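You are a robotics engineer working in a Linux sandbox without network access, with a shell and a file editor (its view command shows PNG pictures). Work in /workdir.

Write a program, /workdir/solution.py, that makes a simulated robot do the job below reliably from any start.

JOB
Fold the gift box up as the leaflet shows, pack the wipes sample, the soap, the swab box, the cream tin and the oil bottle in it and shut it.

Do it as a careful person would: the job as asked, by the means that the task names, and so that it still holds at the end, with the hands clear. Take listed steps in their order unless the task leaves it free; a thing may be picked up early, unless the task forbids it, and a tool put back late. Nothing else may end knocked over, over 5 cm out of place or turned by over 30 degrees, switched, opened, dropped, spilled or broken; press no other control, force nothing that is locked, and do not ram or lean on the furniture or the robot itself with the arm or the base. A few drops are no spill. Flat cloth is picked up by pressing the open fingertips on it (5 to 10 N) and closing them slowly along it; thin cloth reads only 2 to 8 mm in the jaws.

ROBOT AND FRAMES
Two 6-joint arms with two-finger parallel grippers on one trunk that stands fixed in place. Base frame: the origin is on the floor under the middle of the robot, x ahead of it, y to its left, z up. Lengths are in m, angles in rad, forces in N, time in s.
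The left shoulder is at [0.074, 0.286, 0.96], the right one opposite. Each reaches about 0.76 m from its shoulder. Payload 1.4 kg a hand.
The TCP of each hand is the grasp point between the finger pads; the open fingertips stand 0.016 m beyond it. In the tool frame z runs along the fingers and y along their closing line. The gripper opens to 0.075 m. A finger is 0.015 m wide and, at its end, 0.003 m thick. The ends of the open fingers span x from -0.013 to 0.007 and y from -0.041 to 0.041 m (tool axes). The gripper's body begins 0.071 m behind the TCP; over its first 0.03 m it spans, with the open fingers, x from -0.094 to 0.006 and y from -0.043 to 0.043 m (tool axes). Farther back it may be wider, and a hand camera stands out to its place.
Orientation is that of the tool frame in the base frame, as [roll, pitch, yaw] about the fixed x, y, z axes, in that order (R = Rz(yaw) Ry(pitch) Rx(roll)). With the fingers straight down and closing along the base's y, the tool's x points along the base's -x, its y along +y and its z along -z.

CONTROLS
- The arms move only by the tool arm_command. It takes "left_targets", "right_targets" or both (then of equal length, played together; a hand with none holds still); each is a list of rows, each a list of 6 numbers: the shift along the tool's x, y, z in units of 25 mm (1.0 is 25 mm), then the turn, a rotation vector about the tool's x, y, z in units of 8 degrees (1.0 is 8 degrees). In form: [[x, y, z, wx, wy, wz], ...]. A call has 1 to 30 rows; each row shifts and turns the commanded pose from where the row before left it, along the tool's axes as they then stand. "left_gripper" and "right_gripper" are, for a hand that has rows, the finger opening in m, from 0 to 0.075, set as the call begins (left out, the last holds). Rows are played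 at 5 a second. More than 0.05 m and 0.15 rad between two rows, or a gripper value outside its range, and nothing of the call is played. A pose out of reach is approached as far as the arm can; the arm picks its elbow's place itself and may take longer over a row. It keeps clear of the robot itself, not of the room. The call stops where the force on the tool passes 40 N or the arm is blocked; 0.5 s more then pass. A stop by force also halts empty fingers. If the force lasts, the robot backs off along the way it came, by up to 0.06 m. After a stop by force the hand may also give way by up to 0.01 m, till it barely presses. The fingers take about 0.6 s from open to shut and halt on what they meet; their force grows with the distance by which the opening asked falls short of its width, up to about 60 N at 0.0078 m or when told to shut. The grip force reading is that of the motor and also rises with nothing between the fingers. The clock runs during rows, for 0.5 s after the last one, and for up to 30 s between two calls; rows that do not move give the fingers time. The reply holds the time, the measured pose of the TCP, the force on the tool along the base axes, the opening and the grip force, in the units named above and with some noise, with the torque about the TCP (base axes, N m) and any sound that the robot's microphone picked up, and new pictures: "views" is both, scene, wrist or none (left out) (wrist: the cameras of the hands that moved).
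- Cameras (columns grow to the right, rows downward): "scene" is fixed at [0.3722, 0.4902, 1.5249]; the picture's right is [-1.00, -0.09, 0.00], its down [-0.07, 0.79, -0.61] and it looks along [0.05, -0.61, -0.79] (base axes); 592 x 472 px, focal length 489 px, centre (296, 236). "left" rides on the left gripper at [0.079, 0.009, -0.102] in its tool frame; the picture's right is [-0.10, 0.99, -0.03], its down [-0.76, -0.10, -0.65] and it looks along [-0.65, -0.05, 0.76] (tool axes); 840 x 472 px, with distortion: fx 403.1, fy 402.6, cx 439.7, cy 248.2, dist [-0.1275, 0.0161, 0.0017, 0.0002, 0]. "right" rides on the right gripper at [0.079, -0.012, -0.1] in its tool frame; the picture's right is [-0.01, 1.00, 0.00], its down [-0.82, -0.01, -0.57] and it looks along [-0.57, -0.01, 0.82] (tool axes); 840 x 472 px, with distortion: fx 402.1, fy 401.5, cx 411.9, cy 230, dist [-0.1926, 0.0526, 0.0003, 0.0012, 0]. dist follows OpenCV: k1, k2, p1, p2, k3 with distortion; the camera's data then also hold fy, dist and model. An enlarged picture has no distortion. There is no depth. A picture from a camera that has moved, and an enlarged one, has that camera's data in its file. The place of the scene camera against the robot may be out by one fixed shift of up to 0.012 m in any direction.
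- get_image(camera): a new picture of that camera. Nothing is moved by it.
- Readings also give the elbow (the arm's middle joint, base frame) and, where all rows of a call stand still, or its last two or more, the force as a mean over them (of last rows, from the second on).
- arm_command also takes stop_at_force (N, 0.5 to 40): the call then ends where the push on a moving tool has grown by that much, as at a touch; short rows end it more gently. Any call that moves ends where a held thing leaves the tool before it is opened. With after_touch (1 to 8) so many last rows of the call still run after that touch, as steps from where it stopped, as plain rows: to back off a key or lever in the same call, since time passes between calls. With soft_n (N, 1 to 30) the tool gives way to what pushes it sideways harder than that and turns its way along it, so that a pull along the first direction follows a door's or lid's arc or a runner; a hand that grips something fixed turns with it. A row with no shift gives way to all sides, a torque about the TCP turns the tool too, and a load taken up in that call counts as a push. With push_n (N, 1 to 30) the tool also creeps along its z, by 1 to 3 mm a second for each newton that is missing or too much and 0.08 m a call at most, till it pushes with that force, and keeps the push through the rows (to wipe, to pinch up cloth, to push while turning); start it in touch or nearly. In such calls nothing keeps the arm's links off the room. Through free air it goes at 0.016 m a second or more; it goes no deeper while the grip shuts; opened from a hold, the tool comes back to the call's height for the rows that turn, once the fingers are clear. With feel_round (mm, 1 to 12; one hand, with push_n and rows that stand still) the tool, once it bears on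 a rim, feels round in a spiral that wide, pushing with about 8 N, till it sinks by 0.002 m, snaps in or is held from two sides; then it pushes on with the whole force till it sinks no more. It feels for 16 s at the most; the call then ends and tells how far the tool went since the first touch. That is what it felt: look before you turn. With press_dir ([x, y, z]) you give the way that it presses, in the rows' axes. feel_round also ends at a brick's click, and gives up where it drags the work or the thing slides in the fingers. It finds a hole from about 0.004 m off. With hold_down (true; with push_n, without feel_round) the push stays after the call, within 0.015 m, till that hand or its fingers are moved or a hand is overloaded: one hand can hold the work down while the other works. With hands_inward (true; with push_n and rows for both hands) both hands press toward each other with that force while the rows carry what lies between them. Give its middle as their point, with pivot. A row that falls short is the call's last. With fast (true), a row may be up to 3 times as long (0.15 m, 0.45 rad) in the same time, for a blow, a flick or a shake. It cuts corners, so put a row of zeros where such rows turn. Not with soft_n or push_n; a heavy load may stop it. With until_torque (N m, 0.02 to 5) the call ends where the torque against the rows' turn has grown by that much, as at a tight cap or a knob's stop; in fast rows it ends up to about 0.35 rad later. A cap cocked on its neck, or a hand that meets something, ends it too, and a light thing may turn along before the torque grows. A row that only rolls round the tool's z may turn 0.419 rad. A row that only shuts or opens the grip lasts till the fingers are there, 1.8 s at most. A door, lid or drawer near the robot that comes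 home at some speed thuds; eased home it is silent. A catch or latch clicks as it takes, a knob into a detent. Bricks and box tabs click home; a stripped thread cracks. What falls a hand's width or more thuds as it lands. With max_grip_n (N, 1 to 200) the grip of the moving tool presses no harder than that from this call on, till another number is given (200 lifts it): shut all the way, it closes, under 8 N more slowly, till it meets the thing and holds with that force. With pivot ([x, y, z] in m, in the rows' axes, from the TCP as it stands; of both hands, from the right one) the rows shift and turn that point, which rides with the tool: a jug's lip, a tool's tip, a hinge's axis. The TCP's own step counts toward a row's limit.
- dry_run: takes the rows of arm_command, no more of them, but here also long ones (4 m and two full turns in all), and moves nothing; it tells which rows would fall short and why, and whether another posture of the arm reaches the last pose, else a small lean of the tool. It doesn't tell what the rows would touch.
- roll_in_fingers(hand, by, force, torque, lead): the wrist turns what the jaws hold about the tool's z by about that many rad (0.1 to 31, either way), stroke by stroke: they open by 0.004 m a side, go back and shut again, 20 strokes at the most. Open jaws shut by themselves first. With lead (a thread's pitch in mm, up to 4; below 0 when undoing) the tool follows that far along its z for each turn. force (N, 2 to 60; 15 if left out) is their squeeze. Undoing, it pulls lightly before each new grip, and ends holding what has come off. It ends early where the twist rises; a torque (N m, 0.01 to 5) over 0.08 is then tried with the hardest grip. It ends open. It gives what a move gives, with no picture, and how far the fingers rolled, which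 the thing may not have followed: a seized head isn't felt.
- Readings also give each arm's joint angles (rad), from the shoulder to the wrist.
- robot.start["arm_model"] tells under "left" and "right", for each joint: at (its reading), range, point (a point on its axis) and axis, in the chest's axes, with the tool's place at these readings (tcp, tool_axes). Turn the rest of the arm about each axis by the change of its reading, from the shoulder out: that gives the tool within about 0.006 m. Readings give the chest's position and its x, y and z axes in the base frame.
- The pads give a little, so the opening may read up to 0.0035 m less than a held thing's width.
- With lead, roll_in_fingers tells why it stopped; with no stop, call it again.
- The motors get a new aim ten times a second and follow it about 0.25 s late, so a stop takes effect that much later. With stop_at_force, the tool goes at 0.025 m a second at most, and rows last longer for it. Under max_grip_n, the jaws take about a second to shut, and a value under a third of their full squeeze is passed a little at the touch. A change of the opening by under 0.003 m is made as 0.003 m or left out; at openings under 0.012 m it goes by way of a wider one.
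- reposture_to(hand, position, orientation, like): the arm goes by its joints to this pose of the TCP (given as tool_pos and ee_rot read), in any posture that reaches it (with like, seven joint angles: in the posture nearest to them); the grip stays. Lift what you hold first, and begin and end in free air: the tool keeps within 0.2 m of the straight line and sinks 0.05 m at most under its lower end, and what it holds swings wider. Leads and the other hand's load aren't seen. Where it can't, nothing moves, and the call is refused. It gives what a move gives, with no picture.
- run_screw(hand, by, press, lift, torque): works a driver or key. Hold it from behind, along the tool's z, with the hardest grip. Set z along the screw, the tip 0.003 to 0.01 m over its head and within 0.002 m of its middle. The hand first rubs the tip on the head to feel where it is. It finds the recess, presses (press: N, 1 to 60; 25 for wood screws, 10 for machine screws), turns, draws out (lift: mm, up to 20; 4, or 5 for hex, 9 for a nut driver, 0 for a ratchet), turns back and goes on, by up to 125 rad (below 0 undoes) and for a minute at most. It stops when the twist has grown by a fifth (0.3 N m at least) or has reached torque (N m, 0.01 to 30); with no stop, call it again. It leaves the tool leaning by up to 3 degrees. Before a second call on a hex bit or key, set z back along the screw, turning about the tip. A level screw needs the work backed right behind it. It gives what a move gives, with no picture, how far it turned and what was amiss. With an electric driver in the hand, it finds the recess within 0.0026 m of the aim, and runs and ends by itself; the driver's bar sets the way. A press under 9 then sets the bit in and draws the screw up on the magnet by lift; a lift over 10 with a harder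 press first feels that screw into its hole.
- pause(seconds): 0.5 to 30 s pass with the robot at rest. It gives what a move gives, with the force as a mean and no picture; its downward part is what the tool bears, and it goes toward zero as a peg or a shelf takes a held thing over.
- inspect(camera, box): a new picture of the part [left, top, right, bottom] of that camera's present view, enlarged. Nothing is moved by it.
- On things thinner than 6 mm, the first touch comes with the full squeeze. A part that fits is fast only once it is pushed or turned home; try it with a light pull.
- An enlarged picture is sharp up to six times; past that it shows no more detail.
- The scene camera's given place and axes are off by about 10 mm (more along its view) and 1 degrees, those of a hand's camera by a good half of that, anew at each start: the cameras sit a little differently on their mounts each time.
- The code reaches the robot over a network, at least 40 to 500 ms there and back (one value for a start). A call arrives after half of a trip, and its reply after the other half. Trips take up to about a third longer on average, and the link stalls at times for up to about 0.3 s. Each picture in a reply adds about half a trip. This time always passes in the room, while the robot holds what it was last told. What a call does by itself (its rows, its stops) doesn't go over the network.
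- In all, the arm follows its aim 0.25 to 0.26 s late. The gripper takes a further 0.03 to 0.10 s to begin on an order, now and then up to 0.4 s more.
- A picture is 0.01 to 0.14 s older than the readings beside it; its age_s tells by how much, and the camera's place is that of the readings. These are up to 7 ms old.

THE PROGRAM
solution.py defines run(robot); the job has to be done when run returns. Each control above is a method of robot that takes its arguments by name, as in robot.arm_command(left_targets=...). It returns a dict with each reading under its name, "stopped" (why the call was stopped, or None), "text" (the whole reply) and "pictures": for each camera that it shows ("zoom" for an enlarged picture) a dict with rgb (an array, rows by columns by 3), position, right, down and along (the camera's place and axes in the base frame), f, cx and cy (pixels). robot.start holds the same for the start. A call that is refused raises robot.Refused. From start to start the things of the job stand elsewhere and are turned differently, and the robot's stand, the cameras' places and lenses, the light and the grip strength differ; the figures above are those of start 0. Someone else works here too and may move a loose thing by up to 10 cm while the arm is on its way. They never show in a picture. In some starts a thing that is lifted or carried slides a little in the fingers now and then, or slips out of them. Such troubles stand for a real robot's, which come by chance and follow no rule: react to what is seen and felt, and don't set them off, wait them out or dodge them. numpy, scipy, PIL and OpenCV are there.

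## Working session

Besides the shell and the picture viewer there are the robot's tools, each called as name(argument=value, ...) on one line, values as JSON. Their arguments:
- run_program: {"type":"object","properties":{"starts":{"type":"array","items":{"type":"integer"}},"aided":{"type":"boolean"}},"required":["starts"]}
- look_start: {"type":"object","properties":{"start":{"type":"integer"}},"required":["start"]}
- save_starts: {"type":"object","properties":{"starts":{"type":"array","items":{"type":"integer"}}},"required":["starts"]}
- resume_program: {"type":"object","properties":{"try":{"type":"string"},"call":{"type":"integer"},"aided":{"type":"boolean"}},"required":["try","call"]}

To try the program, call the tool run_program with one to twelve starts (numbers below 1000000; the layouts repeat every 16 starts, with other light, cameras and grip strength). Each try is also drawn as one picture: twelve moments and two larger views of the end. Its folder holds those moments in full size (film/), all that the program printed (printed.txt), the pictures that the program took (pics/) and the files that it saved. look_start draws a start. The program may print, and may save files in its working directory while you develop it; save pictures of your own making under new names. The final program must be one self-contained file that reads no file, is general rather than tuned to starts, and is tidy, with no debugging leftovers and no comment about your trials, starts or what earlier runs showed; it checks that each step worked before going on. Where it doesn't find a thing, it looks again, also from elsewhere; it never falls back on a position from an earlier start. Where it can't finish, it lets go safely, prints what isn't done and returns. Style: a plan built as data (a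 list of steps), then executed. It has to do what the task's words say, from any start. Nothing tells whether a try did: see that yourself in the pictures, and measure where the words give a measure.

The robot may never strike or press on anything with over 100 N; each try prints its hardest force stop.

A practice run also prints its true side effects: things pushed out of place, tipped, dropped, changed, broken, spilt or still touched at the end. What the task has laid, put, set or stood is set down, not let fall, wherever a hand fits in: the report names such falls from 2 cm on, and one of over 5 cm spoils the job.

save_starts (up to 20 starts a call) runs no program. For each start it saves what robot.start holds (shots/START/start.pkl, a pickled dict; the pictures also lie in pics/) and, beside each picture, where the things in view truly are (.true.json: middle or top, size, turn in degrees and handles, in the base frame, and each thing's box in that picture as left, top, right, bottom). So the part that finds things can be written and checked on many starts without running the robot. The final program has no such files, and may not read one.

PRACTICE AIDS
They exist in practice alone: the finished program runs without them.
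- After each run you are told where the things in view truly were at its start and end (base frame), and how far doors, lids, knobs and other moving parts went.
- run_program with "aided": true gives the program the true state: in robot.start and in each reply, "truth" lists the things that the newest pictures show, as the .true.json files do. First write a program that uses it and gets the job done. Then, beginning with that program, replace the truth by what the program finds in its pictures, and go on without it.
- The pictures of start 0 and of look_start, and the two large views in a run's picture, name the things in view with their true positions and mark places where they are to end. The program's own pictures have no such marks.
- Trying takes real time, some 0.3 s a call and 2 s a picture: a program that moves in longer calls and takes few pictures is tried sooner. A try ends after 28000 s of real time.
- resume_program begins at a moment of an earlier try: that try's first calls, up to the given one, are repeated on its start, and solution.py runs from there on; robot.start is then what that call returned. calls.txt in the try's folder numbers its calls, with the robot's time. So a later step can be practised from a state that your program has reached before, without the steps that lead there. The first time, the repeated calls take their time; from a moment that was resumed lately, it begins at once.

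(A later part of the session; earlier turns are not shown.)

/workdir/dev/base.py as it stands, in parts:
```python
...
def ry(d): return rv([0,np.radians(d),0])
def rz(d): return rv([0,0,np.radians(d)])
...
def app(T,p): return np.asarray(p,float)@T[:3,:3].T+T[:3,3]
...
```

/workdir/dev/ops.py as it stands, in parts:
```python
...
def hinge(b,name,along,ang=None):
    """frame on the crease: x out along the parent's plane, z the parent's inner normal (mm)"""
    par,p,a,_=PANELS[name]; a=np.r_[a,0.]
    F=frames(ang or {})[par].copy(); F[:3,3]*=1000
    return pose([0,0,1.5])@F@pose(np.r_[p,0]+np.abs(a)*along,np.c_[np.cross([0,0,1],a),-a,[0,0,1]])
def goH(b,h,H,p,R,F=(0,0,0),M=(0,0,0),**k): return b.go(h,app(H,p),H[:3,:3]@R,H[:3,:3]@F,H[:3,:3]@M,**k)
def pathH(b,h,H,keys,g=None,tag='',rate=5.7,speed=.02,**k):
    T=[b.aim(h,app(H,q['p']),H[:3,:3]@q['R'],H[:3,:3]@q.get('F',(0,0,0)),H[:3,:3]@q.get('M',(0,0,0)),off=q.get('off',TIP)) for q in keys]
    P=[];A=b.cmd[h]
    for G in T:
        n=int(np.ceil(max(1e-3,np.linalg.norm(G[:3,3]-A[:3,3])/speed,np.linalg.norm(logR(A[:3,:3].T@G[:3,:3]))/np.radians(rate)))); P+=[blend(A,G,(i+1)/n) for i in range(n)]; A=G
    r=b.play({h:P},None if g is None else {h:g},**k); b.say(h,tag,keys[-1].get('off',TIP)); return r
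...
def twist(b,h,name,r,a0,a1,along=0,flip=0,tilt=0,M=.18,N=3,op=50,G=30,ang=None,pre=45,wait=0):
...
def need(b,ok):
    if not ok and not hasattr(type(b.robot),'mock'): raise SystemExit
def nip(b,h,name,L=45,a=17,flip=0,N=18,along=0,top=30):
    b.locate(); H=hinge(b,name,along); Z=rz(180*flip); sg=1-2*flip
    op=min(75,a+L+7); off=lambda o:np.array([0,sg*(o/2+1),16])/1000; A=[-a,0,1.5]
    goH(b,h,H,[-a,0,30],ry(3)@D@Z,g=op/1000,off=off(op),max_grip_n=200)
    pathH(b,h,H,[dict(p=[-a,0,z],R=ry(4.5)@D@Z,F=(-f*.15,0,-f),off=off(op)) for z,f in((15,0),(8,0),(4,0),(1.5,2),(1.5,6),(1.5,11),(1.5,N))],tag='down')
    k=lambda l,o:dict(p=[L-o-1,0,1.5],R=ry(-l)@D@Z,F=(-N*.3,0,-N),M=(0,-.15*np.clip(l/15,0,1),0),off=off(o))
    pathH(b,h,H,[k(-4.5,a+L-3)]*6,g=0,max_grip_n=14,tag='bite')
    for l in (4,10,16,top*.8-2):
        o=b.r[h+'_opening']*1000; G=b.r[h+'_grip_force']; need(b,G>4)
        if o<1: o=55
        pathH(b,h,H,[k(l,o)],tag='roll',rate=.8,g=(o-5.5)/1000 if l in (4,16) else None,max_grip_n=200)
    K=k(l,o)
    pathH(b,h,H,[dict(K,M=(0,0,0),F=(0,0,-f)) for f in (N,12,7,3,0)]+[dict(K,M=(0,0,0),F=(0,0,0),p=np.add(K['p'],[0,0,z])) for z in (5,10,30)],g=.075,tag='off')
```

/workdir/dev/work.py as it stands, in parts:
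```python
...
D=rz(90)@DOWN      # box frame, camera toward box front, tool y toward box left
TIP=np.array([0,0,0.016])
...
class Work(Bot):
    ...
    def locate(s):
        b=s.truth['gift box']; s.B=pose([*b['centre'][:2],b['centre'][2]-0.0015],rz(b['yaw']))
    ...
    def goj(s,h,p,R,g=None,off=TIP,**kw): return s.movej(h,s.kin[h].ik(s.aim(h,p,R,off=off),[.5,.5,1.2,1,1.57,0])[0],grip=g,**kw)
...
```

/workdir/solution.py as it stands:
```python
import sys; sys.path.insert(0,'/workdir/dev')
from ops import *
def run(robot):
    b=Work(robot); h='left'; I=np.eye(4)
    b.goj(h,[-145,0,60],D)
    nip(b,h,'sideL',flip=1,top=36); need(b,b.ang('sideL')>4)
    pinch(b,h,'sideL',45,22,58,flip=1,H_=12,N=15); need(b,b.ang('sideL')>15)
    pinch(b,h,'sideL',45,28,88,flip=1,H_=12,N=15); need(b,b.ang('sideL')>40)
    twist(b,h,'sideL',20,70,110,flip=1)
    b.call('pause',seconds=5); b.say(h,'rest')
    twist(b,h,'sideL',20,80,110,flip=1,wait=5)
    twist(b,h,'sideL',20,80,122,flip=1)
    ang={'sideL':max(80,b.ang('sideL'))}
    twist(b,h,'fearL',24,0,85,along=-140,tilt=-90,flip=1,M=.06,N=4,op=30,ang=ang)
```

run_program(starts=[0], aided=true)

```text
start 0: the program ran to its end; ended at 11 s after 6 calls; force stops 0; side effects: gift is still touched; picture: runs/022_start0/film.png
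truly, at the start (base frame, m): gift box middle [0.414, 0.071, 0.737], turned -87.0 degrees; wipes sample middle [0.337, -0.27, 0.747], turned 70.0 degrees; gift box inside top [0.416, 0.071, 0.739], turned -87.0 degrees; soap middle [0.511, -0.357, 0.746], turned 128.0 degrees; swab box middle [0.572, -0.136, 0.745], turned 70.0 degrees; cream tin middle [0.36, -0.189, 0.745], turned 3.0 degrees; oil bottle middle [0.437, -0.3, 0.745], turned 75.0 degrees; gift box inner wall middle [0.276, 0.064, 0.737], turned to 0.0 degrees (shut 90.0, open 0.0); gift box wall top middle [0.301, 0.065, 0.737], turned to 0.0 degrees (shut 90.0, open 0.0); gift box front wall middle [0.327, 0.067, 0.737], turned to -0.1 degrees (shut 90.0, open 0.0); gift box right front ear middle [0.332, -0.077, 0.737], turned to -0.0 degrees (shut 90.0, open 0.0); gift box left front ear middle [0.318, 0.21, 0.737], turned to -0.0 degrees (shut 90.0, open 0.0); gift box right side middle [0.421, -0.073, 0.737], turned to -0.0 degrees (shut 90.0, open 0.0); gift box left side middle [0.407, 0.215, 0.737], turned to -0.0 degrees (shut 90.0, open 0.0); gift box back wall middle [0.501, 0.075, 0.737], turned to -0.0 degrees (shut 90.0, open 0.0); gift box right back ear middle [0.507, -0.069, 0.737], turned to 0.0 degrees (shut 90.0, open 0.0)
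truly, at the end (base frame, m): gift box middle [0.414, 0.071, 0.737], turned -87.0 degrees; wipes sample middle [0.337, -0.27, 0.747], turned 70.0 degrees; gift box inside top [0.415, 0.071, 0.739], turned -87.0 degrees; soap middle [0.511, -0.357, 0.746], turned 128.0 degrees; swab box middle [0.572, -0.136, 0.745], turned 70.0 degrees; cream tin middle [0.36, -0.189, 0.745], turned 3.0 degrees; oil bottle middle [0.437, -0.3, 0.745], turned 75.0 degrees; gift box left side middle [0.407, 0.215, 0.737], turned to 0.0 degrees (shut 90.0, open 0.0); gift box left back ear middle [0.493, 0.218, 0.737], turned to 0.0 degrees (shut 90.0, open 0.0); gift box left front ear middle [0.318, 0.211, 0.737], turned to 0.0 degrees (shut 90.0, open 0.0); gift box front wall middle [0.327, 0.067, 0.737], turned to 0.0 degrees (shut 90.0, open 0.0); gift box back wall middle [0.5, 0.075, 0.737], turned to 0.0 degrees (shut 90.0, open 0.0); gift box left lid wing middle [0.578, 0.212, 0.737], turned to 0.0 degrees (shut 90.0, open 0.0); gift box wall top middle [0.301, 0.066, 0.737], turned to -0.0 degrees (shut 90.0, open 0.0); tub nozzle middle [0.424, 0.392, 0.749], turned -145.0 degrees; gift box inner wall middle [0.276, 0.065, 0.737], turned to -0.0 degrees (shut 90.0, open 0.0)
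truly, parts that move: gift box inner wall turns from 90 (shut) to 0 (open) degrees: 0 at the start, 0 to 0 on the way, -0 at the end; gift box wall top turns from 90 (shut) to 0 (open) degrees: 0 at the start, 0 to 0 on the way, -0 at the end; gift box front wall turns from 90 (shut) to 0 (open) degrees: -0.1 at the start, -0.1 to 0 on the way, 0 at the end; gift box right front ear turns from 90 (shut) to 0 (open) degrees: -0 at the start, -0 to -0 on the way, -0 at the end; gift box left front ear turns from 90 (shut) to 0 (open) degrees: -0 at the start, -0 to -0 on the way, 0 at the end; gift box right side turns from 90 (shut) to 0 (open) degrees: -0 at the start, -0 to -0 on the way, -0 at the end; gift box left side turns from 90 (shut) to 0 (open) degrees: -0 at the start, -0 to 8.7 on the way, 0 at the end; gift box back wall turns from 90 (shut) to 0 (open) degrees: -0 at the start, -0 to -0 on the way, 0 at the end
```

```bash
/workdir/dev/o
```

```text
/workdir/runs/022_start0
3 down [-106.1 0.6 0.9] lean [-2 0] F [0 -1 -21] o68.6 g0 box [414 71 737] -87 
4 bite [-107.3 -1.2 0.9] lean [-3 0] F [4 0 -18] o60.7 g9 box [413 73 737] -87 
5 roll [-105.5 -1.2 0.9] lean [4 0] F [6 0 -18] o56.4 g4 box [414 71 737] -87 sideL=9
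6 roll [-106.4 -1.3 0.8] lean [9 0] F [5 0 -17] o55.0 g0 box [414 71 737] -87 
```

```bash
cd /workdir
python - <<'E'
s=open('dev/ops.py').read()
s=s[:s.index("def nip(")]+'''def nip(b,h,name,L=45,a=17,flip=0,N=18,along=0,top=24,G=20):
    b.locate(); H=hinge(b,name,along); Z=rz(180*flip); sg=1-2*flip
    op=min(75,a+L+6); off=lambda o:np.array([0,sg*(o/2+1),16])/1000; A=[-a,0,1.5]
    goH(b,h,H,[-a,0,30],ry(3)@D@Z,g=op/1000,off=off(op),max_grip_n=200)
    pathH(b,h,H,[dict(p=[-a,0,z],R=ry(4.5)@D@Z,F=(-f*.15,0,-f),off=off(op)) for z,f in((15,0),(8,0),(4,0),(1.5,2),(1.5,6),(1.5,11),(1.5,N))],tag='down')
    k=lambda l,o:dict(p=A,R=ry(-l)@D@Z,F=(-N*.2,0,-N),M=(0,-.15*np.clip(l/15,0,1),0),off=off(o))
    pathH(b,h,H,[k(-4.5,a+L-3)]*6,g=0,max_grip_n=14,tag='bite')
    o=max(b.r[h+'_opening']*1000,40)
    for l in np.r_[3,8,11,14,18,top]:
        pathH(b,h,H,[k(l,o)],tag='roll',rate=.7 if l<20 else 1.5,g=0,max_grip_n=G)
        if b.r[h+'_grip_force']<3: break
    K=k(l,o); ok=l==top and b.r[h+'_grip_force']>3
    pathH(b,h,H,[dict(K,M=(0,0,0),F=(0,0,-f)) for f in (N,12,7,3,0)]+[dict(K,M=(0,0,0),F=(0,0,0),p=np.add(K['p'],[0,0,z])) for z in (5,10,30)],g=op/1000,tag='off')
    return ok
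'''
open('dev/ops.py','w').write(s)
s=open('solution.py').read()
s=s.replace("    nip(b,h,'sideL',flip=1,top=36); need","    for i in range(4):\n        if nip(b,h,'sideL',flip=1): break\n    need")
open('solution.py','w').write(s)
E
python dev/mock.py 2>&1 | tail -3
```

```text
ok 61 calls 133 s
```

run_program(starts=[0], aided=true)

```text
start 0: the program ran to its end; ended at 50 s after 25 calls; force stops 0; side effects: none; picture: runs/023_start0/film.png
truly, at the start (base frame, m): gift box middle [0.414, 0.071, 0.737], turned -87.0 degrees; wipes sample middle [0.337, -0.27, 0.747], turned 70.0 degrees; gift box inside top [0.416, 0.071, 0.739], turned -87.0 degrees; soap middle [0.511, -0.357, 0.746], turned 128.0 degrees; swab box middle [0.572, -0.136, 0.745], turned 70.0 degrees; cream tin middle [0.36, -0.189, 0.745], turned 3.0 degrees; oil bottle middle [0.437, -0.3, 0.745], turned 75.0 degrees; gift box inner wall middle [0.276, 0.064, 0.737], turned to 0.0 degrees (shut 90.0, open 0.0); gift box wall top middle [0.301, 0.065, 0.737], turned to 0.0 degrees (shut 90.0, open 0.0); gift box front wall middle [0.327, 0.067, 0.737], turned to -0.1 degrees (shut 90.0, open 0.0); gift box right front ear middle [0.332, -0.077, 0.737], turned to -0.0 degrees (shut 90.0, open 0.0); gift box left front ear middle [0.318, 0.21, 0.737], turned to -0.0 degrees (shut 90.0, open 0.0); gift box right side middle [0.421, -0.073, 0.737], turned to -0.0 degrees (shut 90.0, open 0.0); gift box left side middle [0.407, 0.215, 0.737], turned to -0.0 degrees (shut 90.0, open 0.0); gift box back wall middle [0.501, 0.075, 0.737], turned to -0.0 degrees (shut 90.0, open 0.0); gift box right back ear middle [0.507, -0.069, 0.737], turned to 0.0 degrees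 (shut 90.0, open 0.0)
truly, at the end (base frame, m): gift box middle [0.413, 0.071, 0.737], turned -87.0 degrees; wipes sample middle [0.337, -0.27, 0.747], turned 70.0 degrees; gift box inside top [0.415, 0.071, 0.739], turned -87.0 degrees; soap middle [0.511, -0.357, 0.746], turned 128.0 degrees; swab box middle [0.572, -0.136, 0.745], turned 70.0 degrees; cream tin middle [0.36, -0.189, 0.745], turned 3.0 degrees; oil bottle middle [0.437, -0.3, 0.745], turned 75.0 degrees; gift box left side middle [0.406, 0.215, 0.737], turned to 0.1 degrees (shut 90.0, open 0.0); gift box left back ear middle [0.493, 0.219, 0.737], turned to 0.1 degrees (shut 90.0, open 0.0); gift box left front ear middle [0.317, 0.211, 0.737], turned to 0.0 degrees (shut 90.0, open 0.0); gift box front wall middle [0.326, 0.067, 0.737], turned to 0.0 degrees (shut 90.0, open 0.0); gift box back wall middle [0.5, 0.075, 0.737], turned to -0.0 degrees (shut 90.0, open 0.0); gift box left lid wing middle [0.578, 0.212, 0.737], turned to 0.0 degrees (shut 90.0, open 0.0); gift box wall top middle [0.3, 0.066, 0.737], turned to -0.0 degrees (shut 90.0, open 0.0); tub nozzle middle [0.424, 0.392, 0.749], turned -145.0 degrees; gift box inner wall middle [0.275, 0.065, 0.737], turned to -0.0 degrees (shut 90.0, open 0.0)
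truly, parts that move: gift box inner wall turns from 90 (shut) to 0 (open) degrees: 0 at the start, 0 to 0 on the way, -0 at the end; gift box wall top turns from 90 (shut) to 0 (open) degrees: 0 at the start, 0 to 0 on the way, -0 at the end; gift box front wall turns from 90 (shut) to 0 (open) degrees: -0.1 at the start, -0.1 to 0 on the way, 0 at the end; gift box right front ear turns from 90 (shut) to 0 (open) degrees: -0 at the start, -0 to -0 on the way, -0 at the end; gift box left front ear turns from 90 (shut) to 0 (open) degrees: -0 at the start, -0 to -0 on the way, 0 at the end; gift box right side turns from 90 (shut) to 0 (open) degrees: -0 at the start, -0 to -0 on the way, -0 at the end; gift box left side turns from 90 (shut) to 0 (open) degrees: -0 at the start, -0 to 8.2 on the way, 0.1 at the end; gift box back wall turns from 90 (shut) to 0 (open) degrees: -0 at the start, -0 to -0 on the way, -0 at the end
```

```bash
/workdir/dev/o
```

```text
/workdir/runs/023_start0
3 down [-105.7 -0.7 0.8] lean [-2 0] F [0 -1 -20] o67.7 g0 box [414 71 737] -87 
4 bite [-107.9 -0.8 1.2] lean [-3 0] F [3 -1 -19] o58.8 g16 box [414 73 737] -87 
5 roll [-107.5 -1.3 0.7] lean [3 0] F [5 0 -18] o58.6 g16 box [414 72 737] -87 sideL=8
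6 roll [-102.9 -1.2 -0.3] lean [8 0] F [2 -1 -18] o44.2 g0 box [414 71 737] -87 
7 off [-108.8 -0.3 29.2] lean [9 0] F [0 -2 0] o67.7 g0 box [414 71 737] -87 
9 down [-106.3 0.3 0.7] lean [-2 0] F [-3 0 -18] o67.7 g0 box [414 71 737] -87 
10 bite [-108.2 -0.5 0.7] lean [-3 0] F [3 -1 -21] o61.2 g10 box [413 73 737] -87 
11 roll [-106.1 -0.3 0.7] lean [3 0] F [4 -1 -20] o60.5 g17 box [413 73 737] -87 sideL=7
12 roll [-104. -1.1 -0.5] lean [8 0] F [3 1 -18] o47.5 g0 box [414 72 737] -87 
13 off [-108. -0.6 29.4] lean [9 0] F [0 0 1] o68.4 g0 box [414 72 737] -87 
15 down [-106.2 -0.2 0.3] lean [-2 0] F [-2 -2 -24] o68.2 g0 box [414 72 737] -87 
16 bite [-108.1 -0.4 1.] lean [-3 0] F [3 -1 -20] o58.3 g13 box [413 73 737] -88 
17 roll [-108.6 -0.6 0.5] lean [4 0] F [4 0 -19] o57.1 g16 box [413 73 737] -88 sideL=8
18 roll [-106.5 -0.4 0.2] lean [8 0] F [2 -3 -18] o47.5 g0 box [413 72 737] -87 
19 off [-108. 0.5 28.5] lean [9 0] F [0 0 1] o67.4 g0 box [413 71 737] -87 
21 down [-106.7 0.8 0.6] lean [-2 -1] F [0 -1 -22] o67.2 g0 box [413 71 737] -87 
22 bite [-109.5 0.2 1.3] lean [-3 0] F [3 -1 -18] o57.4 g10 box [413 73 737] -88 
23 roll [-109.7 -0.1 0.6] lean [3 1] F [4 -1 -18] o56.9 g17 box [413 73 737] -88 sideL=8
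24 roll [-104.5 0.5 0.] lean [8 0] F [2 -3 -18] o42.7 g0 box [413 72 737] -87 
25 off [-107.9 -0.5 28.7] lean [9 0] F [2 1 1] o67.7 g0 box [413 71 737] -87 
```

```bash
cd /workdir
python - <<'E'
s=open('dev/ops.py').read()
s=s.replace("a=17,flip=0,N=18,along=0,top=24,G=20","a=5,flip=0,N=14,along=0,top=27,G=10").replace("g=0,max_grip_n=14,tag='bite')\n    o=","g=0,max_grip_n=G,tag='bite')\n    o=").replace("1.5,g=0,max_grip_n=G)","1.5)").replace("np.r_[3,8,11,14,18,top]","np.r_[8,14,19,top]").replace("k(-4.5,","k(-5.5,").replace("R=ry(4.5)@D@Z,F=(-f*.15","R=ry(5)@D@Z,F=(-f*.15")
open('dev/ops.py','w').write(s)
E
python dev/mock.py 2>&1 | tail -3
```

```text
ok 61 calls 140 s
```

run_program(starts=[0], aided=true)

```text
start 0: the program ran to its end; ended at 78 s after 35 calls; force stops 0; side effects: none; picture: runs/024_start0/film.png
truly, at the start (base frame, m): gift box middle [0.414, 0.071, 0.737], turned -87.0 degrees; wipes sample middle [0.337, -0.27, 0.747], turned 70.0 degrees; gift box inside top [0.416, 0.071, 0.739], turned -87.0 degrees; soap middle [0.511, -0.357, 0.746], turned 128.0 degrees; swab box middle [0.572, -0.136, 0.745], turned 70.0 degrees; cream tin middle [0.36, -0.189, 0.745], turned 3.0 degrees; oil bottle middle [0.437, -0.3, 0.745], turned 75.0 degrees; gift box inner wall middle [0.276, 0.064, 0.737], turned to 0.0 degrees (shut 90.0, open 0.0); gift box wall top middle [0.301, 0.065, 0.737], turned to 0.0 degrees (shut 90.0, open 0.0); gift box front wall middle [0.327, 0.067, 0.737], turned to -0.1 degrees (shut 90.0, open 0.0); gift box right front ear middle [0.332, -0.077, 0.737], turned to -0.0 degrees (shut 90.0, open 0.0); gift box left front ear middle [0.318, 0.21, 0.737], turned to -0.0 degrees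 (shut 90.0, open 0.0); gift box right side middle [0.421, -0.073, 0.737], turned to -0.0 degrees (shut 90.0, open 0.0); gift box left side middle [0.407, 0.215, 0.737], turned to -0.0 degrees (shut 90.0, open 0.0); gift box back wall middle [0.501, 0.075, 0.737], turned to -0.0 degrees (shut 90.0, open 0.0); gift box right back ear middle [0.507, -0.069, 0.737], turned to 0.0 degrees (shut 90.0, open 0.0)
truly, at the end (base frame, m): gift box middle [0.414, 0.041, 0.737], turned -85.0 degrees; wipes sample middle [0.337, -0.27, 0.747], turned 70.0 degrees; gift box inside top [0.416, 0.042, 0.739], turned -85.0 degrees; soap middle [0.511, -0.357, 0.746], turned 128.0 degrees; swab box middle [0.572, -0.136, 0.745], turned 70.0 degrees; cream tin middle [0.36, -0.189, 0.745], turned 3.0 degrees; oil bottle middle [0.437, -0.3, 0.745], turned 75.0 degrees; gift box left side middle [0.401, 0.185, 0.74], turned to 7.8 degrees (shut 90.0, open 0.0); gift box left back ear middle [0.487, 0.192, 0.74], turned to 0.3 degrees (shut 90.0, open 0.0); gift box left front ear middle [0.312, 0.177, 0.74], turned to 0.0 degrees (shut 90.0, open 0.0); gift box back wall middle [0.5, 0.049, 0.737], turned to -0.0 degrees (shut 90.0, open 0.0); gift box front wall middle [0.328, 0.034, 0.737], turned to 0.0 degrees (shut 90.0, open 0.0); gift box wall top middle [0.302, 0.031, 0.737], turned to -0.0 degrees (shut 90.0, open 0.0); gift box left lid wing middle [0.572, 0.19, 0.737], turned to 0.1 degrees (shut 90.0, open 0.0); gift box inner wall middle [0.277, 0.029, 0.737], turned to -0.0 degrees (shut 90.0, open 0.0); gift box lid middle [0.582, 0.056, 0.737], turned to -0.0 degrees (shut 90.0, open 0.0)
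truly, parts that move: gift box inner wall turns from 90 (shut) to 0 (open) degrees: 0 at the start, 0 to 0 on the way, -0 at the end; gift box wall top turns from 90 (shut) to 0 (open) degrees: 0 at the start, 0 to 0 on the way, -0 at the end; gift box front wall turns from 90 (shut) to 0 (open) degrees: -0.1 at the start, -0.1 to 0.1 on the way, 0 at the end; gift box right front ear turns from 90 (shut) to 0 (open) degrees: -0 at the start, -0 to -0 on the way, -0 at the end; gift box left front ear turns from 90 (shut) to 0 (open) degrees: -0 at the start, -0 to -0 on the way, 0 at the end; gift box right side turns from 90 (shut) to 0 (open) degrees: -0 at the start, -0 to -0 on the way, -0 at the end; gift box left side turns from 90 (shut) to 0 (open) degrees: -0 at the start, -0 to 22.2 on the way, 7.8 at the end; gift box back wall turns from 90 (shut) to 0 (open) degrees: -0 at the start, -0 to -0 on the way, -0 at the end
```

```bash
/workdir/dev/o
```

```text
/workdir/runs/024_start0
3 down [-117. 0.2 2.] lean [-4 0] F [-1 0 -14] o55.7 g0 box [414 71 737] -87 
4 bite [-120.5 -0.7 1.7] lean [-3 0] F [3 0 -14] o45.4 g8 box [414 72 737] -87 
5 roll [-114.2 -0.3 -0.] lean [8 0] F [3 -1 -13] o25.0 g0 box [414 72 737] -87 
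6 off [-120.2 -1.9 29.] lean [9 0] F [1 1 1] o55.9 g0 box [414 70 737] -87 
8 down [-116.3 -0.8 2.1] lean [-4 0] F [-1 0 -15] o55.7 g0 box [414 70 737] -87 
9 bite [-121.7 -1.3 1.4] lean [-4 0] F [2 0 -15] o41.3 g6 box [414 71 737] -87 
10 roll [-123.6 -1.3 1.5] lean [9 1] F [4 0 -14] o38.6 g8 box [414 70 737] -87 sideL=12
11 roll [-118.5 -0.6 -1.2] lean [15 0] F [1 -1 -11] o22.8 g0 box [414 71 737] -87 
12 off [-120.1 -0.1 28.9] lean [15 0] F [1 0 0] o55.7 g0 box [414 68 737] -87 
14 down [-117.5 0.6 1.6] lean [-3 0] F [-1 1 -14] o55.4 g0 box [414 68 737] -87 
15 bite [-120.5 -0.1 1.4] lean [-4 0] F [2 -1 -14] o43.9 g13 box [414 69 737] -87 
16 roll [-121.7 -0.6 0.9] lean [9 0] F [3 -1 -14] o43.4 g11 box [413 69 737] -87 sideL=13
17 roll [-121.2 -0.8 0.8] lean [15 0] F [3 1 -13] o43.0 g7 box [413 69 737] -87 sideL=18
18 roll [-117.3 -0.4 -1.5] lean [19 0] F [1 -1 -13] o29.5 g0 box [413 69 737] -87 sideL=4
19 off [-119.8 -0.7 29.5] lean [20 0] F [1 0 1] o55.7 g0 box [414 67 737] -87 sideL=4
21 down [-116.7 -0.2 1.7] lean [-3 0] F [-1 0 -14] o55.4 g0 box [414 67 737] -87 sideL=4
22 bite [-120.8 -0.7 1.5] lean [-4 0] F [2 0 -14] o43.4 g10 box [413 68 737] -87 sideL=5
23 roll [-121.9 -1.2 1.1] lean [9 0] F [3 0 -14] o43.0 g6 box [413 68 737] -87 sideL=17
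24 roll [-122.3 -1.7 1.2] lean [15 0] F [3 -1 -15] o40.3 g8 box [413 67 737] -87 sideL=18
25 roll [-121.7 -1.6 1.2] lean [20 1] F [3 0 -13] o40.3 g8 box [413 67 737] -87 sideL=22
26 roll [-113.2 -2.6 -4.7] lean [27 1] F [-2 -3 -12] o17.0 g0 box [413 69 737] -88 sideL=4
27 off [-120.5 -1.1 28.6] lean [28 0] F [0 0 1] o56.2 g0 box [413 65 737] -87 sideL=5
29 down [-102.9 0.2 0.4] lean [-2 0] F [-3 -1 -18] o74.6 g0 box [413 65 737] -87 sideL=5
30 bite [-105.7 -0. 0.8] lean [-2 0] F [1 -1 -16] o65.0 g9 box [413 68 737] -87 sideL=5
31 roll [-106.6 0.6 -1.4] lean [10 0] F [-1 -2 -15] o38.9 g0 box [413 65 737] -87 sideL=8
32 roll [-100.4 2.1 -9.6] lean [20 -1] F [-2 -2 -9] o0.0 g20 box [412 73 737] -88 sideL=8
33 roll [-103.4 -0.2 -15.6] lean [34 0] F [0 -1 -9] o0.0 g20 box [412 73 737] -88 sideL=8
34 ease [-113.2 -3.8 3.] lean [36 1] F [0 0 -2] o0.0 g20 box [412 62 737] -87 sideL=8
35 off [-100.5 -1.8 53.8] lean [0 1] F [1 2 0] o74.9 g0 box [414 41 737] -85 sideL=8
```

```bash
cd /workdir
cat >> dev/ops.py <<'E'
def earnip(b,h,name,flip=0,N=11,top=32,G=7):
    b.locate(); s=-1 if name[-1]=='L' else 1; L,a=(57.6,10) if name[0]=='f' else (51.6,16)
    H=hinge(b,name,s*143); Z=rz(180*flip); sg=1-2*flip
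    op=min(75,a+L+6); off=lambda o:np.array([0,sg*(o/2+1),16])/1000; A=[-a,0,1.5]
    b.goj(h,app(H,[-a,0,35]),H[:3,:3]@ry(3)@D@Z,g=op/1000,off=off(op),max_grip_n=200)
    pathH(b,h,H,[dict(p=[-a,0,z],R=ry(3.8)@D@Z,F=(-f*.15,0,-f),off=off(op)) for z,f in((15,0),(8,0),(4,0),(1.5,2),(1.5,6),(1.5,N))],tag='down')
    k=lambda l,o:dict(p=A,R=ry(-l)@D@Z,F=(-N*.2,0,-N),M=(0,-.06*np.clip(l/15,0,1),0),off=off(o))
    pathH(b,h,H,[k(-3.8,a+L-3)]*6,g=0,max_grip_n=G,tag='bite')
    for l in np.r_[8,16,24,top]:
        o=max(b.r[h+'_opening']*1000,40)
        pathH(b,h,H,[k(l,o)],tag='roll',rate=1.2)
        if b.r[h+'_opening']<.045: break
    K=k(l,o); ok=b.r[h+'_opening']>.045
    pathH(b,h,H,[dict(K,M=(0,0,0),F=(0,0,-f)) for f in (N,7,3,0)]+[dict(K,M=(0,0,0),F=(0,0,0),p=np.add(K['p'],[0,0,z])) for z in (5,10,40)],g=.075,max_grip_n=200,tag='off')
    return ok
def lean_tool(az,l,flip):
    return rz(az)@ry(l)@D@rz(180*flip)
def earlift(b,h,name,flip=0,psi=27,l=55,a1=115,depth=13):
    b.locate(); s=-1 if name[-1]=='L' else 1; e=-1 if name[0]=='f' else 1; side='side'+name[-1]
    H=hinge(b,side,0); sg=1-2*flip; az=psi*e*s; R=lean_tool(az,l,flip); d=rz(az)@[1,0,0]; op=24
    edge=np.array([38.5,e*s*(107 if e<0 else 101),-1.5]); low=np.array([0,-sg*(op/2+2),16])/1000
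    key=lambda t,z:dict(p=edge+d*t+[0,0,z],R=R,off=low)
    b.goj(h,app(H,key(25,50)['p']),H[:3,:3]@R,g=op/1000,off=low)
    pathH(b,h,H,[key(20,20),key(15,4),key(10,1.5),key(10,1.5)],tag='low')
    pathH(b,h,H,[key(-depth,1.5)],speed=.005,tag='under')
    n=R[:,1]*np.sign(R[2,1]); a0=np.degrees(np.arctan2(-n[0],n[2])); t=edge-d*depth; ear=np.arcsin(abs(n[1])); t[2]=(abs(t[1])-60.7)*np.tan(ear)
    k=lambda a,m=0,f=0:dict(p=ry(-a)@t,R=ry(a0-a)@R,M=(0,-m,0),F=(0,0,-f))
    pathH(b,h,H,[k(a0,.1)],g=0,speed=.004,max_grip_n=40,tag='close'); pathH(b,h,H,[k(a0,.15)]*3,tag='closed')
    for A in (np.linspace(a0,70,8),np.linspace(75,a1,9)): pathH(b,h,H,[k(a,.2,1.) for a in A],tag='twist')
    pathH(b,h,H,[k(a1-x,.2*(1-x/24),1-x/24) for x in (6,12,18,24)],tag='back')
    pathH(b,h,H,[k(a1-24)]*3+[dict(k(a1-24),off=TIP+[0,0,.045])],g=.02,tag='off')
E
cat > solution.py <<'E'
import sys; sys.path.insert(0,'/workdir/dev')
from ops import *
def run(robot):
    b=Work(robot); h='left'; I=np.eye(4)
    b.goj(h,[-145,0,60],D)
    for i in range(2):
        if earnip(b,h,'fearL',flip=0,top=30): break
    need(b,b.ang('fearL')>8)
    earlift(b,h,'fearL',flip=1); need(b,b.ang('sideL')>40)
    twist(b,h,'sideL',20,80,110,flip=1)
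    twist(b,h,'sideL',20,80,110,flip=1,wait=5)
    twist(b,h,'sideL',20,80,122,flip=1)
    ang={'sideL':max(80,b.ang('sideL'))}
    twist(b,h,'fearL',24,10,85,along=-140,tilt=-90,flip=1,M=.06,N=4,op=30,ang=ang)
E
python dev/mock.py 2>&1 | tail -3
```

```text
ok 44 calls 98 s
```

run_program(starts=[0], aided=true)

```text
start 0: the program crashed; ended at 22 s after 10 calls; force stops 0; side effects: none; picture: runs/025_start0/film.png
truly, at the start (base frame, m): gift box middle [0.414, 0.071, 0.737], turned -87.0 degrees; wipes sample middle [0.337, -0.27, 0.747], turned 70.0 degrees; gift box inside top [0.416, 0.071, 0.739], turned -87.0 degrees; soap middle [0.511, -0.357, 0.746], turned 128.0 degrees; swab box middle [0.572, -0.136, 0.745], turned 70.0 degrees; cream tin middle [0.36, -0.189, 0.745], turned 3.0 degrees; oil bottle middle [0.437, -0.3, 0.745], turned 75.0 degrees; gift box inner wall middle [0.276, 0.064, 0.737], turned to 0.0 degrees (shut 90.0, open 0.0); gift box wall top middle [0.301, 0.065, 0.737], turned to 0.0 degrees (shut 90.0, open 0.0); gift box front wall middle [0.327, 0.067, 0.737], turned to -0.1 degrees (shut 90.0, open 0.0); gift box right front ear middle [0.332, -0.077, 0.737], turned to -0.0 degrees (shut 90.0, open 0.0); gift box left front ear middle [0.318, 0.21, 0.737], turned to -0.0 degrees (shut 90.0, open 0.0); gift box right side middle [0.421, -0.073, 0.737], turned to -0.0 degrees (shut 90.0, open 0.0); gift box left side middle [0.407, 0.215, 0.737], turned to -0.0 degrees (shut 90.0, open 0.0); gift box back wall middle [0.501, 0.075, 0.737], turned to -0.0 degrees (shut 90.0, open 0.0); gift box right back ear middle [0.507, -0.069, 0.737], turned to 0.0 degrees (shut 90.0, open 0.0)
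truly, at the end (base frame, m): gift box middle [0.415, 0.071, 0.737], turned -87.0 degrees; wipes sample middle [0.337, -0.27, 0.747], turned 70.0 degrees; gift box inside top [0.416, 0.071, 0.739], turned -87.0 degrees; soap middle [0.511, -0.357, 0.746], turned 128.0 degrees; swab box middle [0.572, -0.136, 0.745], turned 70.0 degrees; cream tin middle [0.36, -0.189, 0.745], turned 3.0 degrees; oil bottle middle [0.437, -0.3, 0.745], turned 75.0 degrees; gift box left front ear middle [0.32, 0.211, 0.743], turned to 11.3 degrees (shut 90.0, open 0.0); gift box left side middle [0.408, 0.215, 0.737], turned to 0.0 degrees (shut 90.0, open 0.0); gift box wall top middle [0.302, 0.066, 0.737], turned to 0.0 degrees (shut 90.0, open 0.0); gift box inner wall middle [0.277, 0.065, 0.737], turned to 0.0 degrees (shut 90.0, open 0.0); gift box front wall middle [0.328, 0.067, 0.737], turned to 0.0 degrees (shut 90.0, open 0.0); tub nozzle middle [0.424, 0.392, 0.749], turned -145.0 degrees; gift box left back ear middle [0.494, 0.219, 0.737], turned to 0.0 degrees (shut 90.0, open 0.0); gift box back wall middle [0.501, 0.075, 0.737], turned to -0.0 degrees (shut 90.0, open 0.0); gift box left lid wing middle [0.58, 0.212, 0.737], turned to 0.0 degrees (shut 90.0, open 0.0)
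truly, parts that move: gift box inner wall turns from 90 (shut) to 0 (open) degrees: 0 at the start, 0 to 0 on the way, 0 at the end; gift box wall top turns from 90 (shut) to 0 (open) degrees: 0 at the start, 0 to 0 on the way, 0 at the end; gift box front wall turns from 90 (shut) to 0 (open) degrees: -0.1 at the start, -0.1 to 0 on the way, 0 at the end; gift box right front ear turns from 90 (shut) to 0 (open) degrees: -0 at the start, -0 to -0 on the way, -0 at the end; gift box left front ear turns from 90 (shut) to 0 (open) degrees: -0 at the start, -0 to 34.3 on the way, 11.3 at the end; gift box right side turns from 90 (shut) to 0 (open) degrees: -0 at the start, -0 to -0 on the way, -0 at the end; gift box left side turns from 90 (shut) to 0 (open) degrees: -0 at the start, -0 to -0 on the way, 0 at the end; gift box back wall turns from 90 (shut) to 0 (open) degrees: -0 at the start, -0 to -0 on the way, -0 at the end
Traceback (most recent call last):
  File "solution.py", line 9, in run
    earlift(b,h,'fearL',flip=1); need(b,b.ang('sideL')>40)
    ~~~~~~~^^^^^^^^^^^^^^^^^^^^
  File "/workdir/dev/ops.py", line 78, in earlift
    b.goj(h,app(H,key(25,50)['p']),H[:3,:3]@R,g=op/1000,off=low)
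    ~~~~~^^^^^^^^^^^^^^^^^^^^^^^^^^^^^^^^^^^^^^^^^^^^^^^^^^^^^^^
  File "/workdir/dev/work.py", line 53, in goj
    def goj(s,h,p,R,g=None,off=TIP,**kw): return s.movej(h,s.kin[h].ik(s.aim(h,p,R,off=off),[.5,.5,1.2,1,1.57,0])[0],grip=g,**kw)
                                                 ~~~~~~~^^^^^^^^^^^^^^^^^^^^^^^^^^^^^^^^^^^^^^^^^^^^^^^^^^^^^^^^^^^^^^^^^^^^^^^^^
  File "/workdir/dev/work.py", line 68, in movej
    return s.play({h:P+P[-1:]*hold},None if grip is None else {h:grip},**kw)
           ~~~~~~^^^^^^^^^^^^^^^^^^^^^^^^^^^^^^^^^^^^^^^^^^^^^^^^^^^^^^^^^^^
  File "/workdir/dev/base.py", line 93, in play
    if any('out of reach' in k for k in r): raise SystemError(str(short(r)))
                                            ^^^^^^^^^^^^^^^^^^^^^^^^^^^^^^^^
SystemError: ["left hand out of reach, approached as far as the arm can: row 16 (row 16: the arm would meet the robot's body; short by 0.006 m and 0.087 rad)"]
```

```bash
/workdir/dev/o
```

```text
/workdir/runs/025_start0
3 down [-141.8 -52. 3.3] lean [-1 -3] F [0 0 -14] o74.9 g0 box [414 71 737] -87 
4 bite [-142.5 -58. 1.5] lean [0 -2] F [-1 2 -13] o58.3 g5 box [413 71 737] -87 
5 roll [-142.5 -61.2 1.1] lean [0 10] F [0 4 -10] o55.4 g8 box [413 71 737] -87 fearL=12
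6 roll [-141.9 -61.8 2.] lean [0 18] F [-1 3 -10] o55.4 g7 box [413 71 737] -87 fearL=20
7 roll [-142.2 -61.3 1.8] lean [0 26] F [0 3 -10] o55.4 g7 box [413 71 737] -87 fearL=28
8 roll [-142.3 -61.1 1.9] lean [0 32] F [1 5 -10] o55.2 g6 box [413 71 737] -87 fearL=34
9 off [-141.4 -52.5 39.3] lean [0 31] F [-1 0 0] o74.9 g0 box [415 71 737] -87 fearL=11
```

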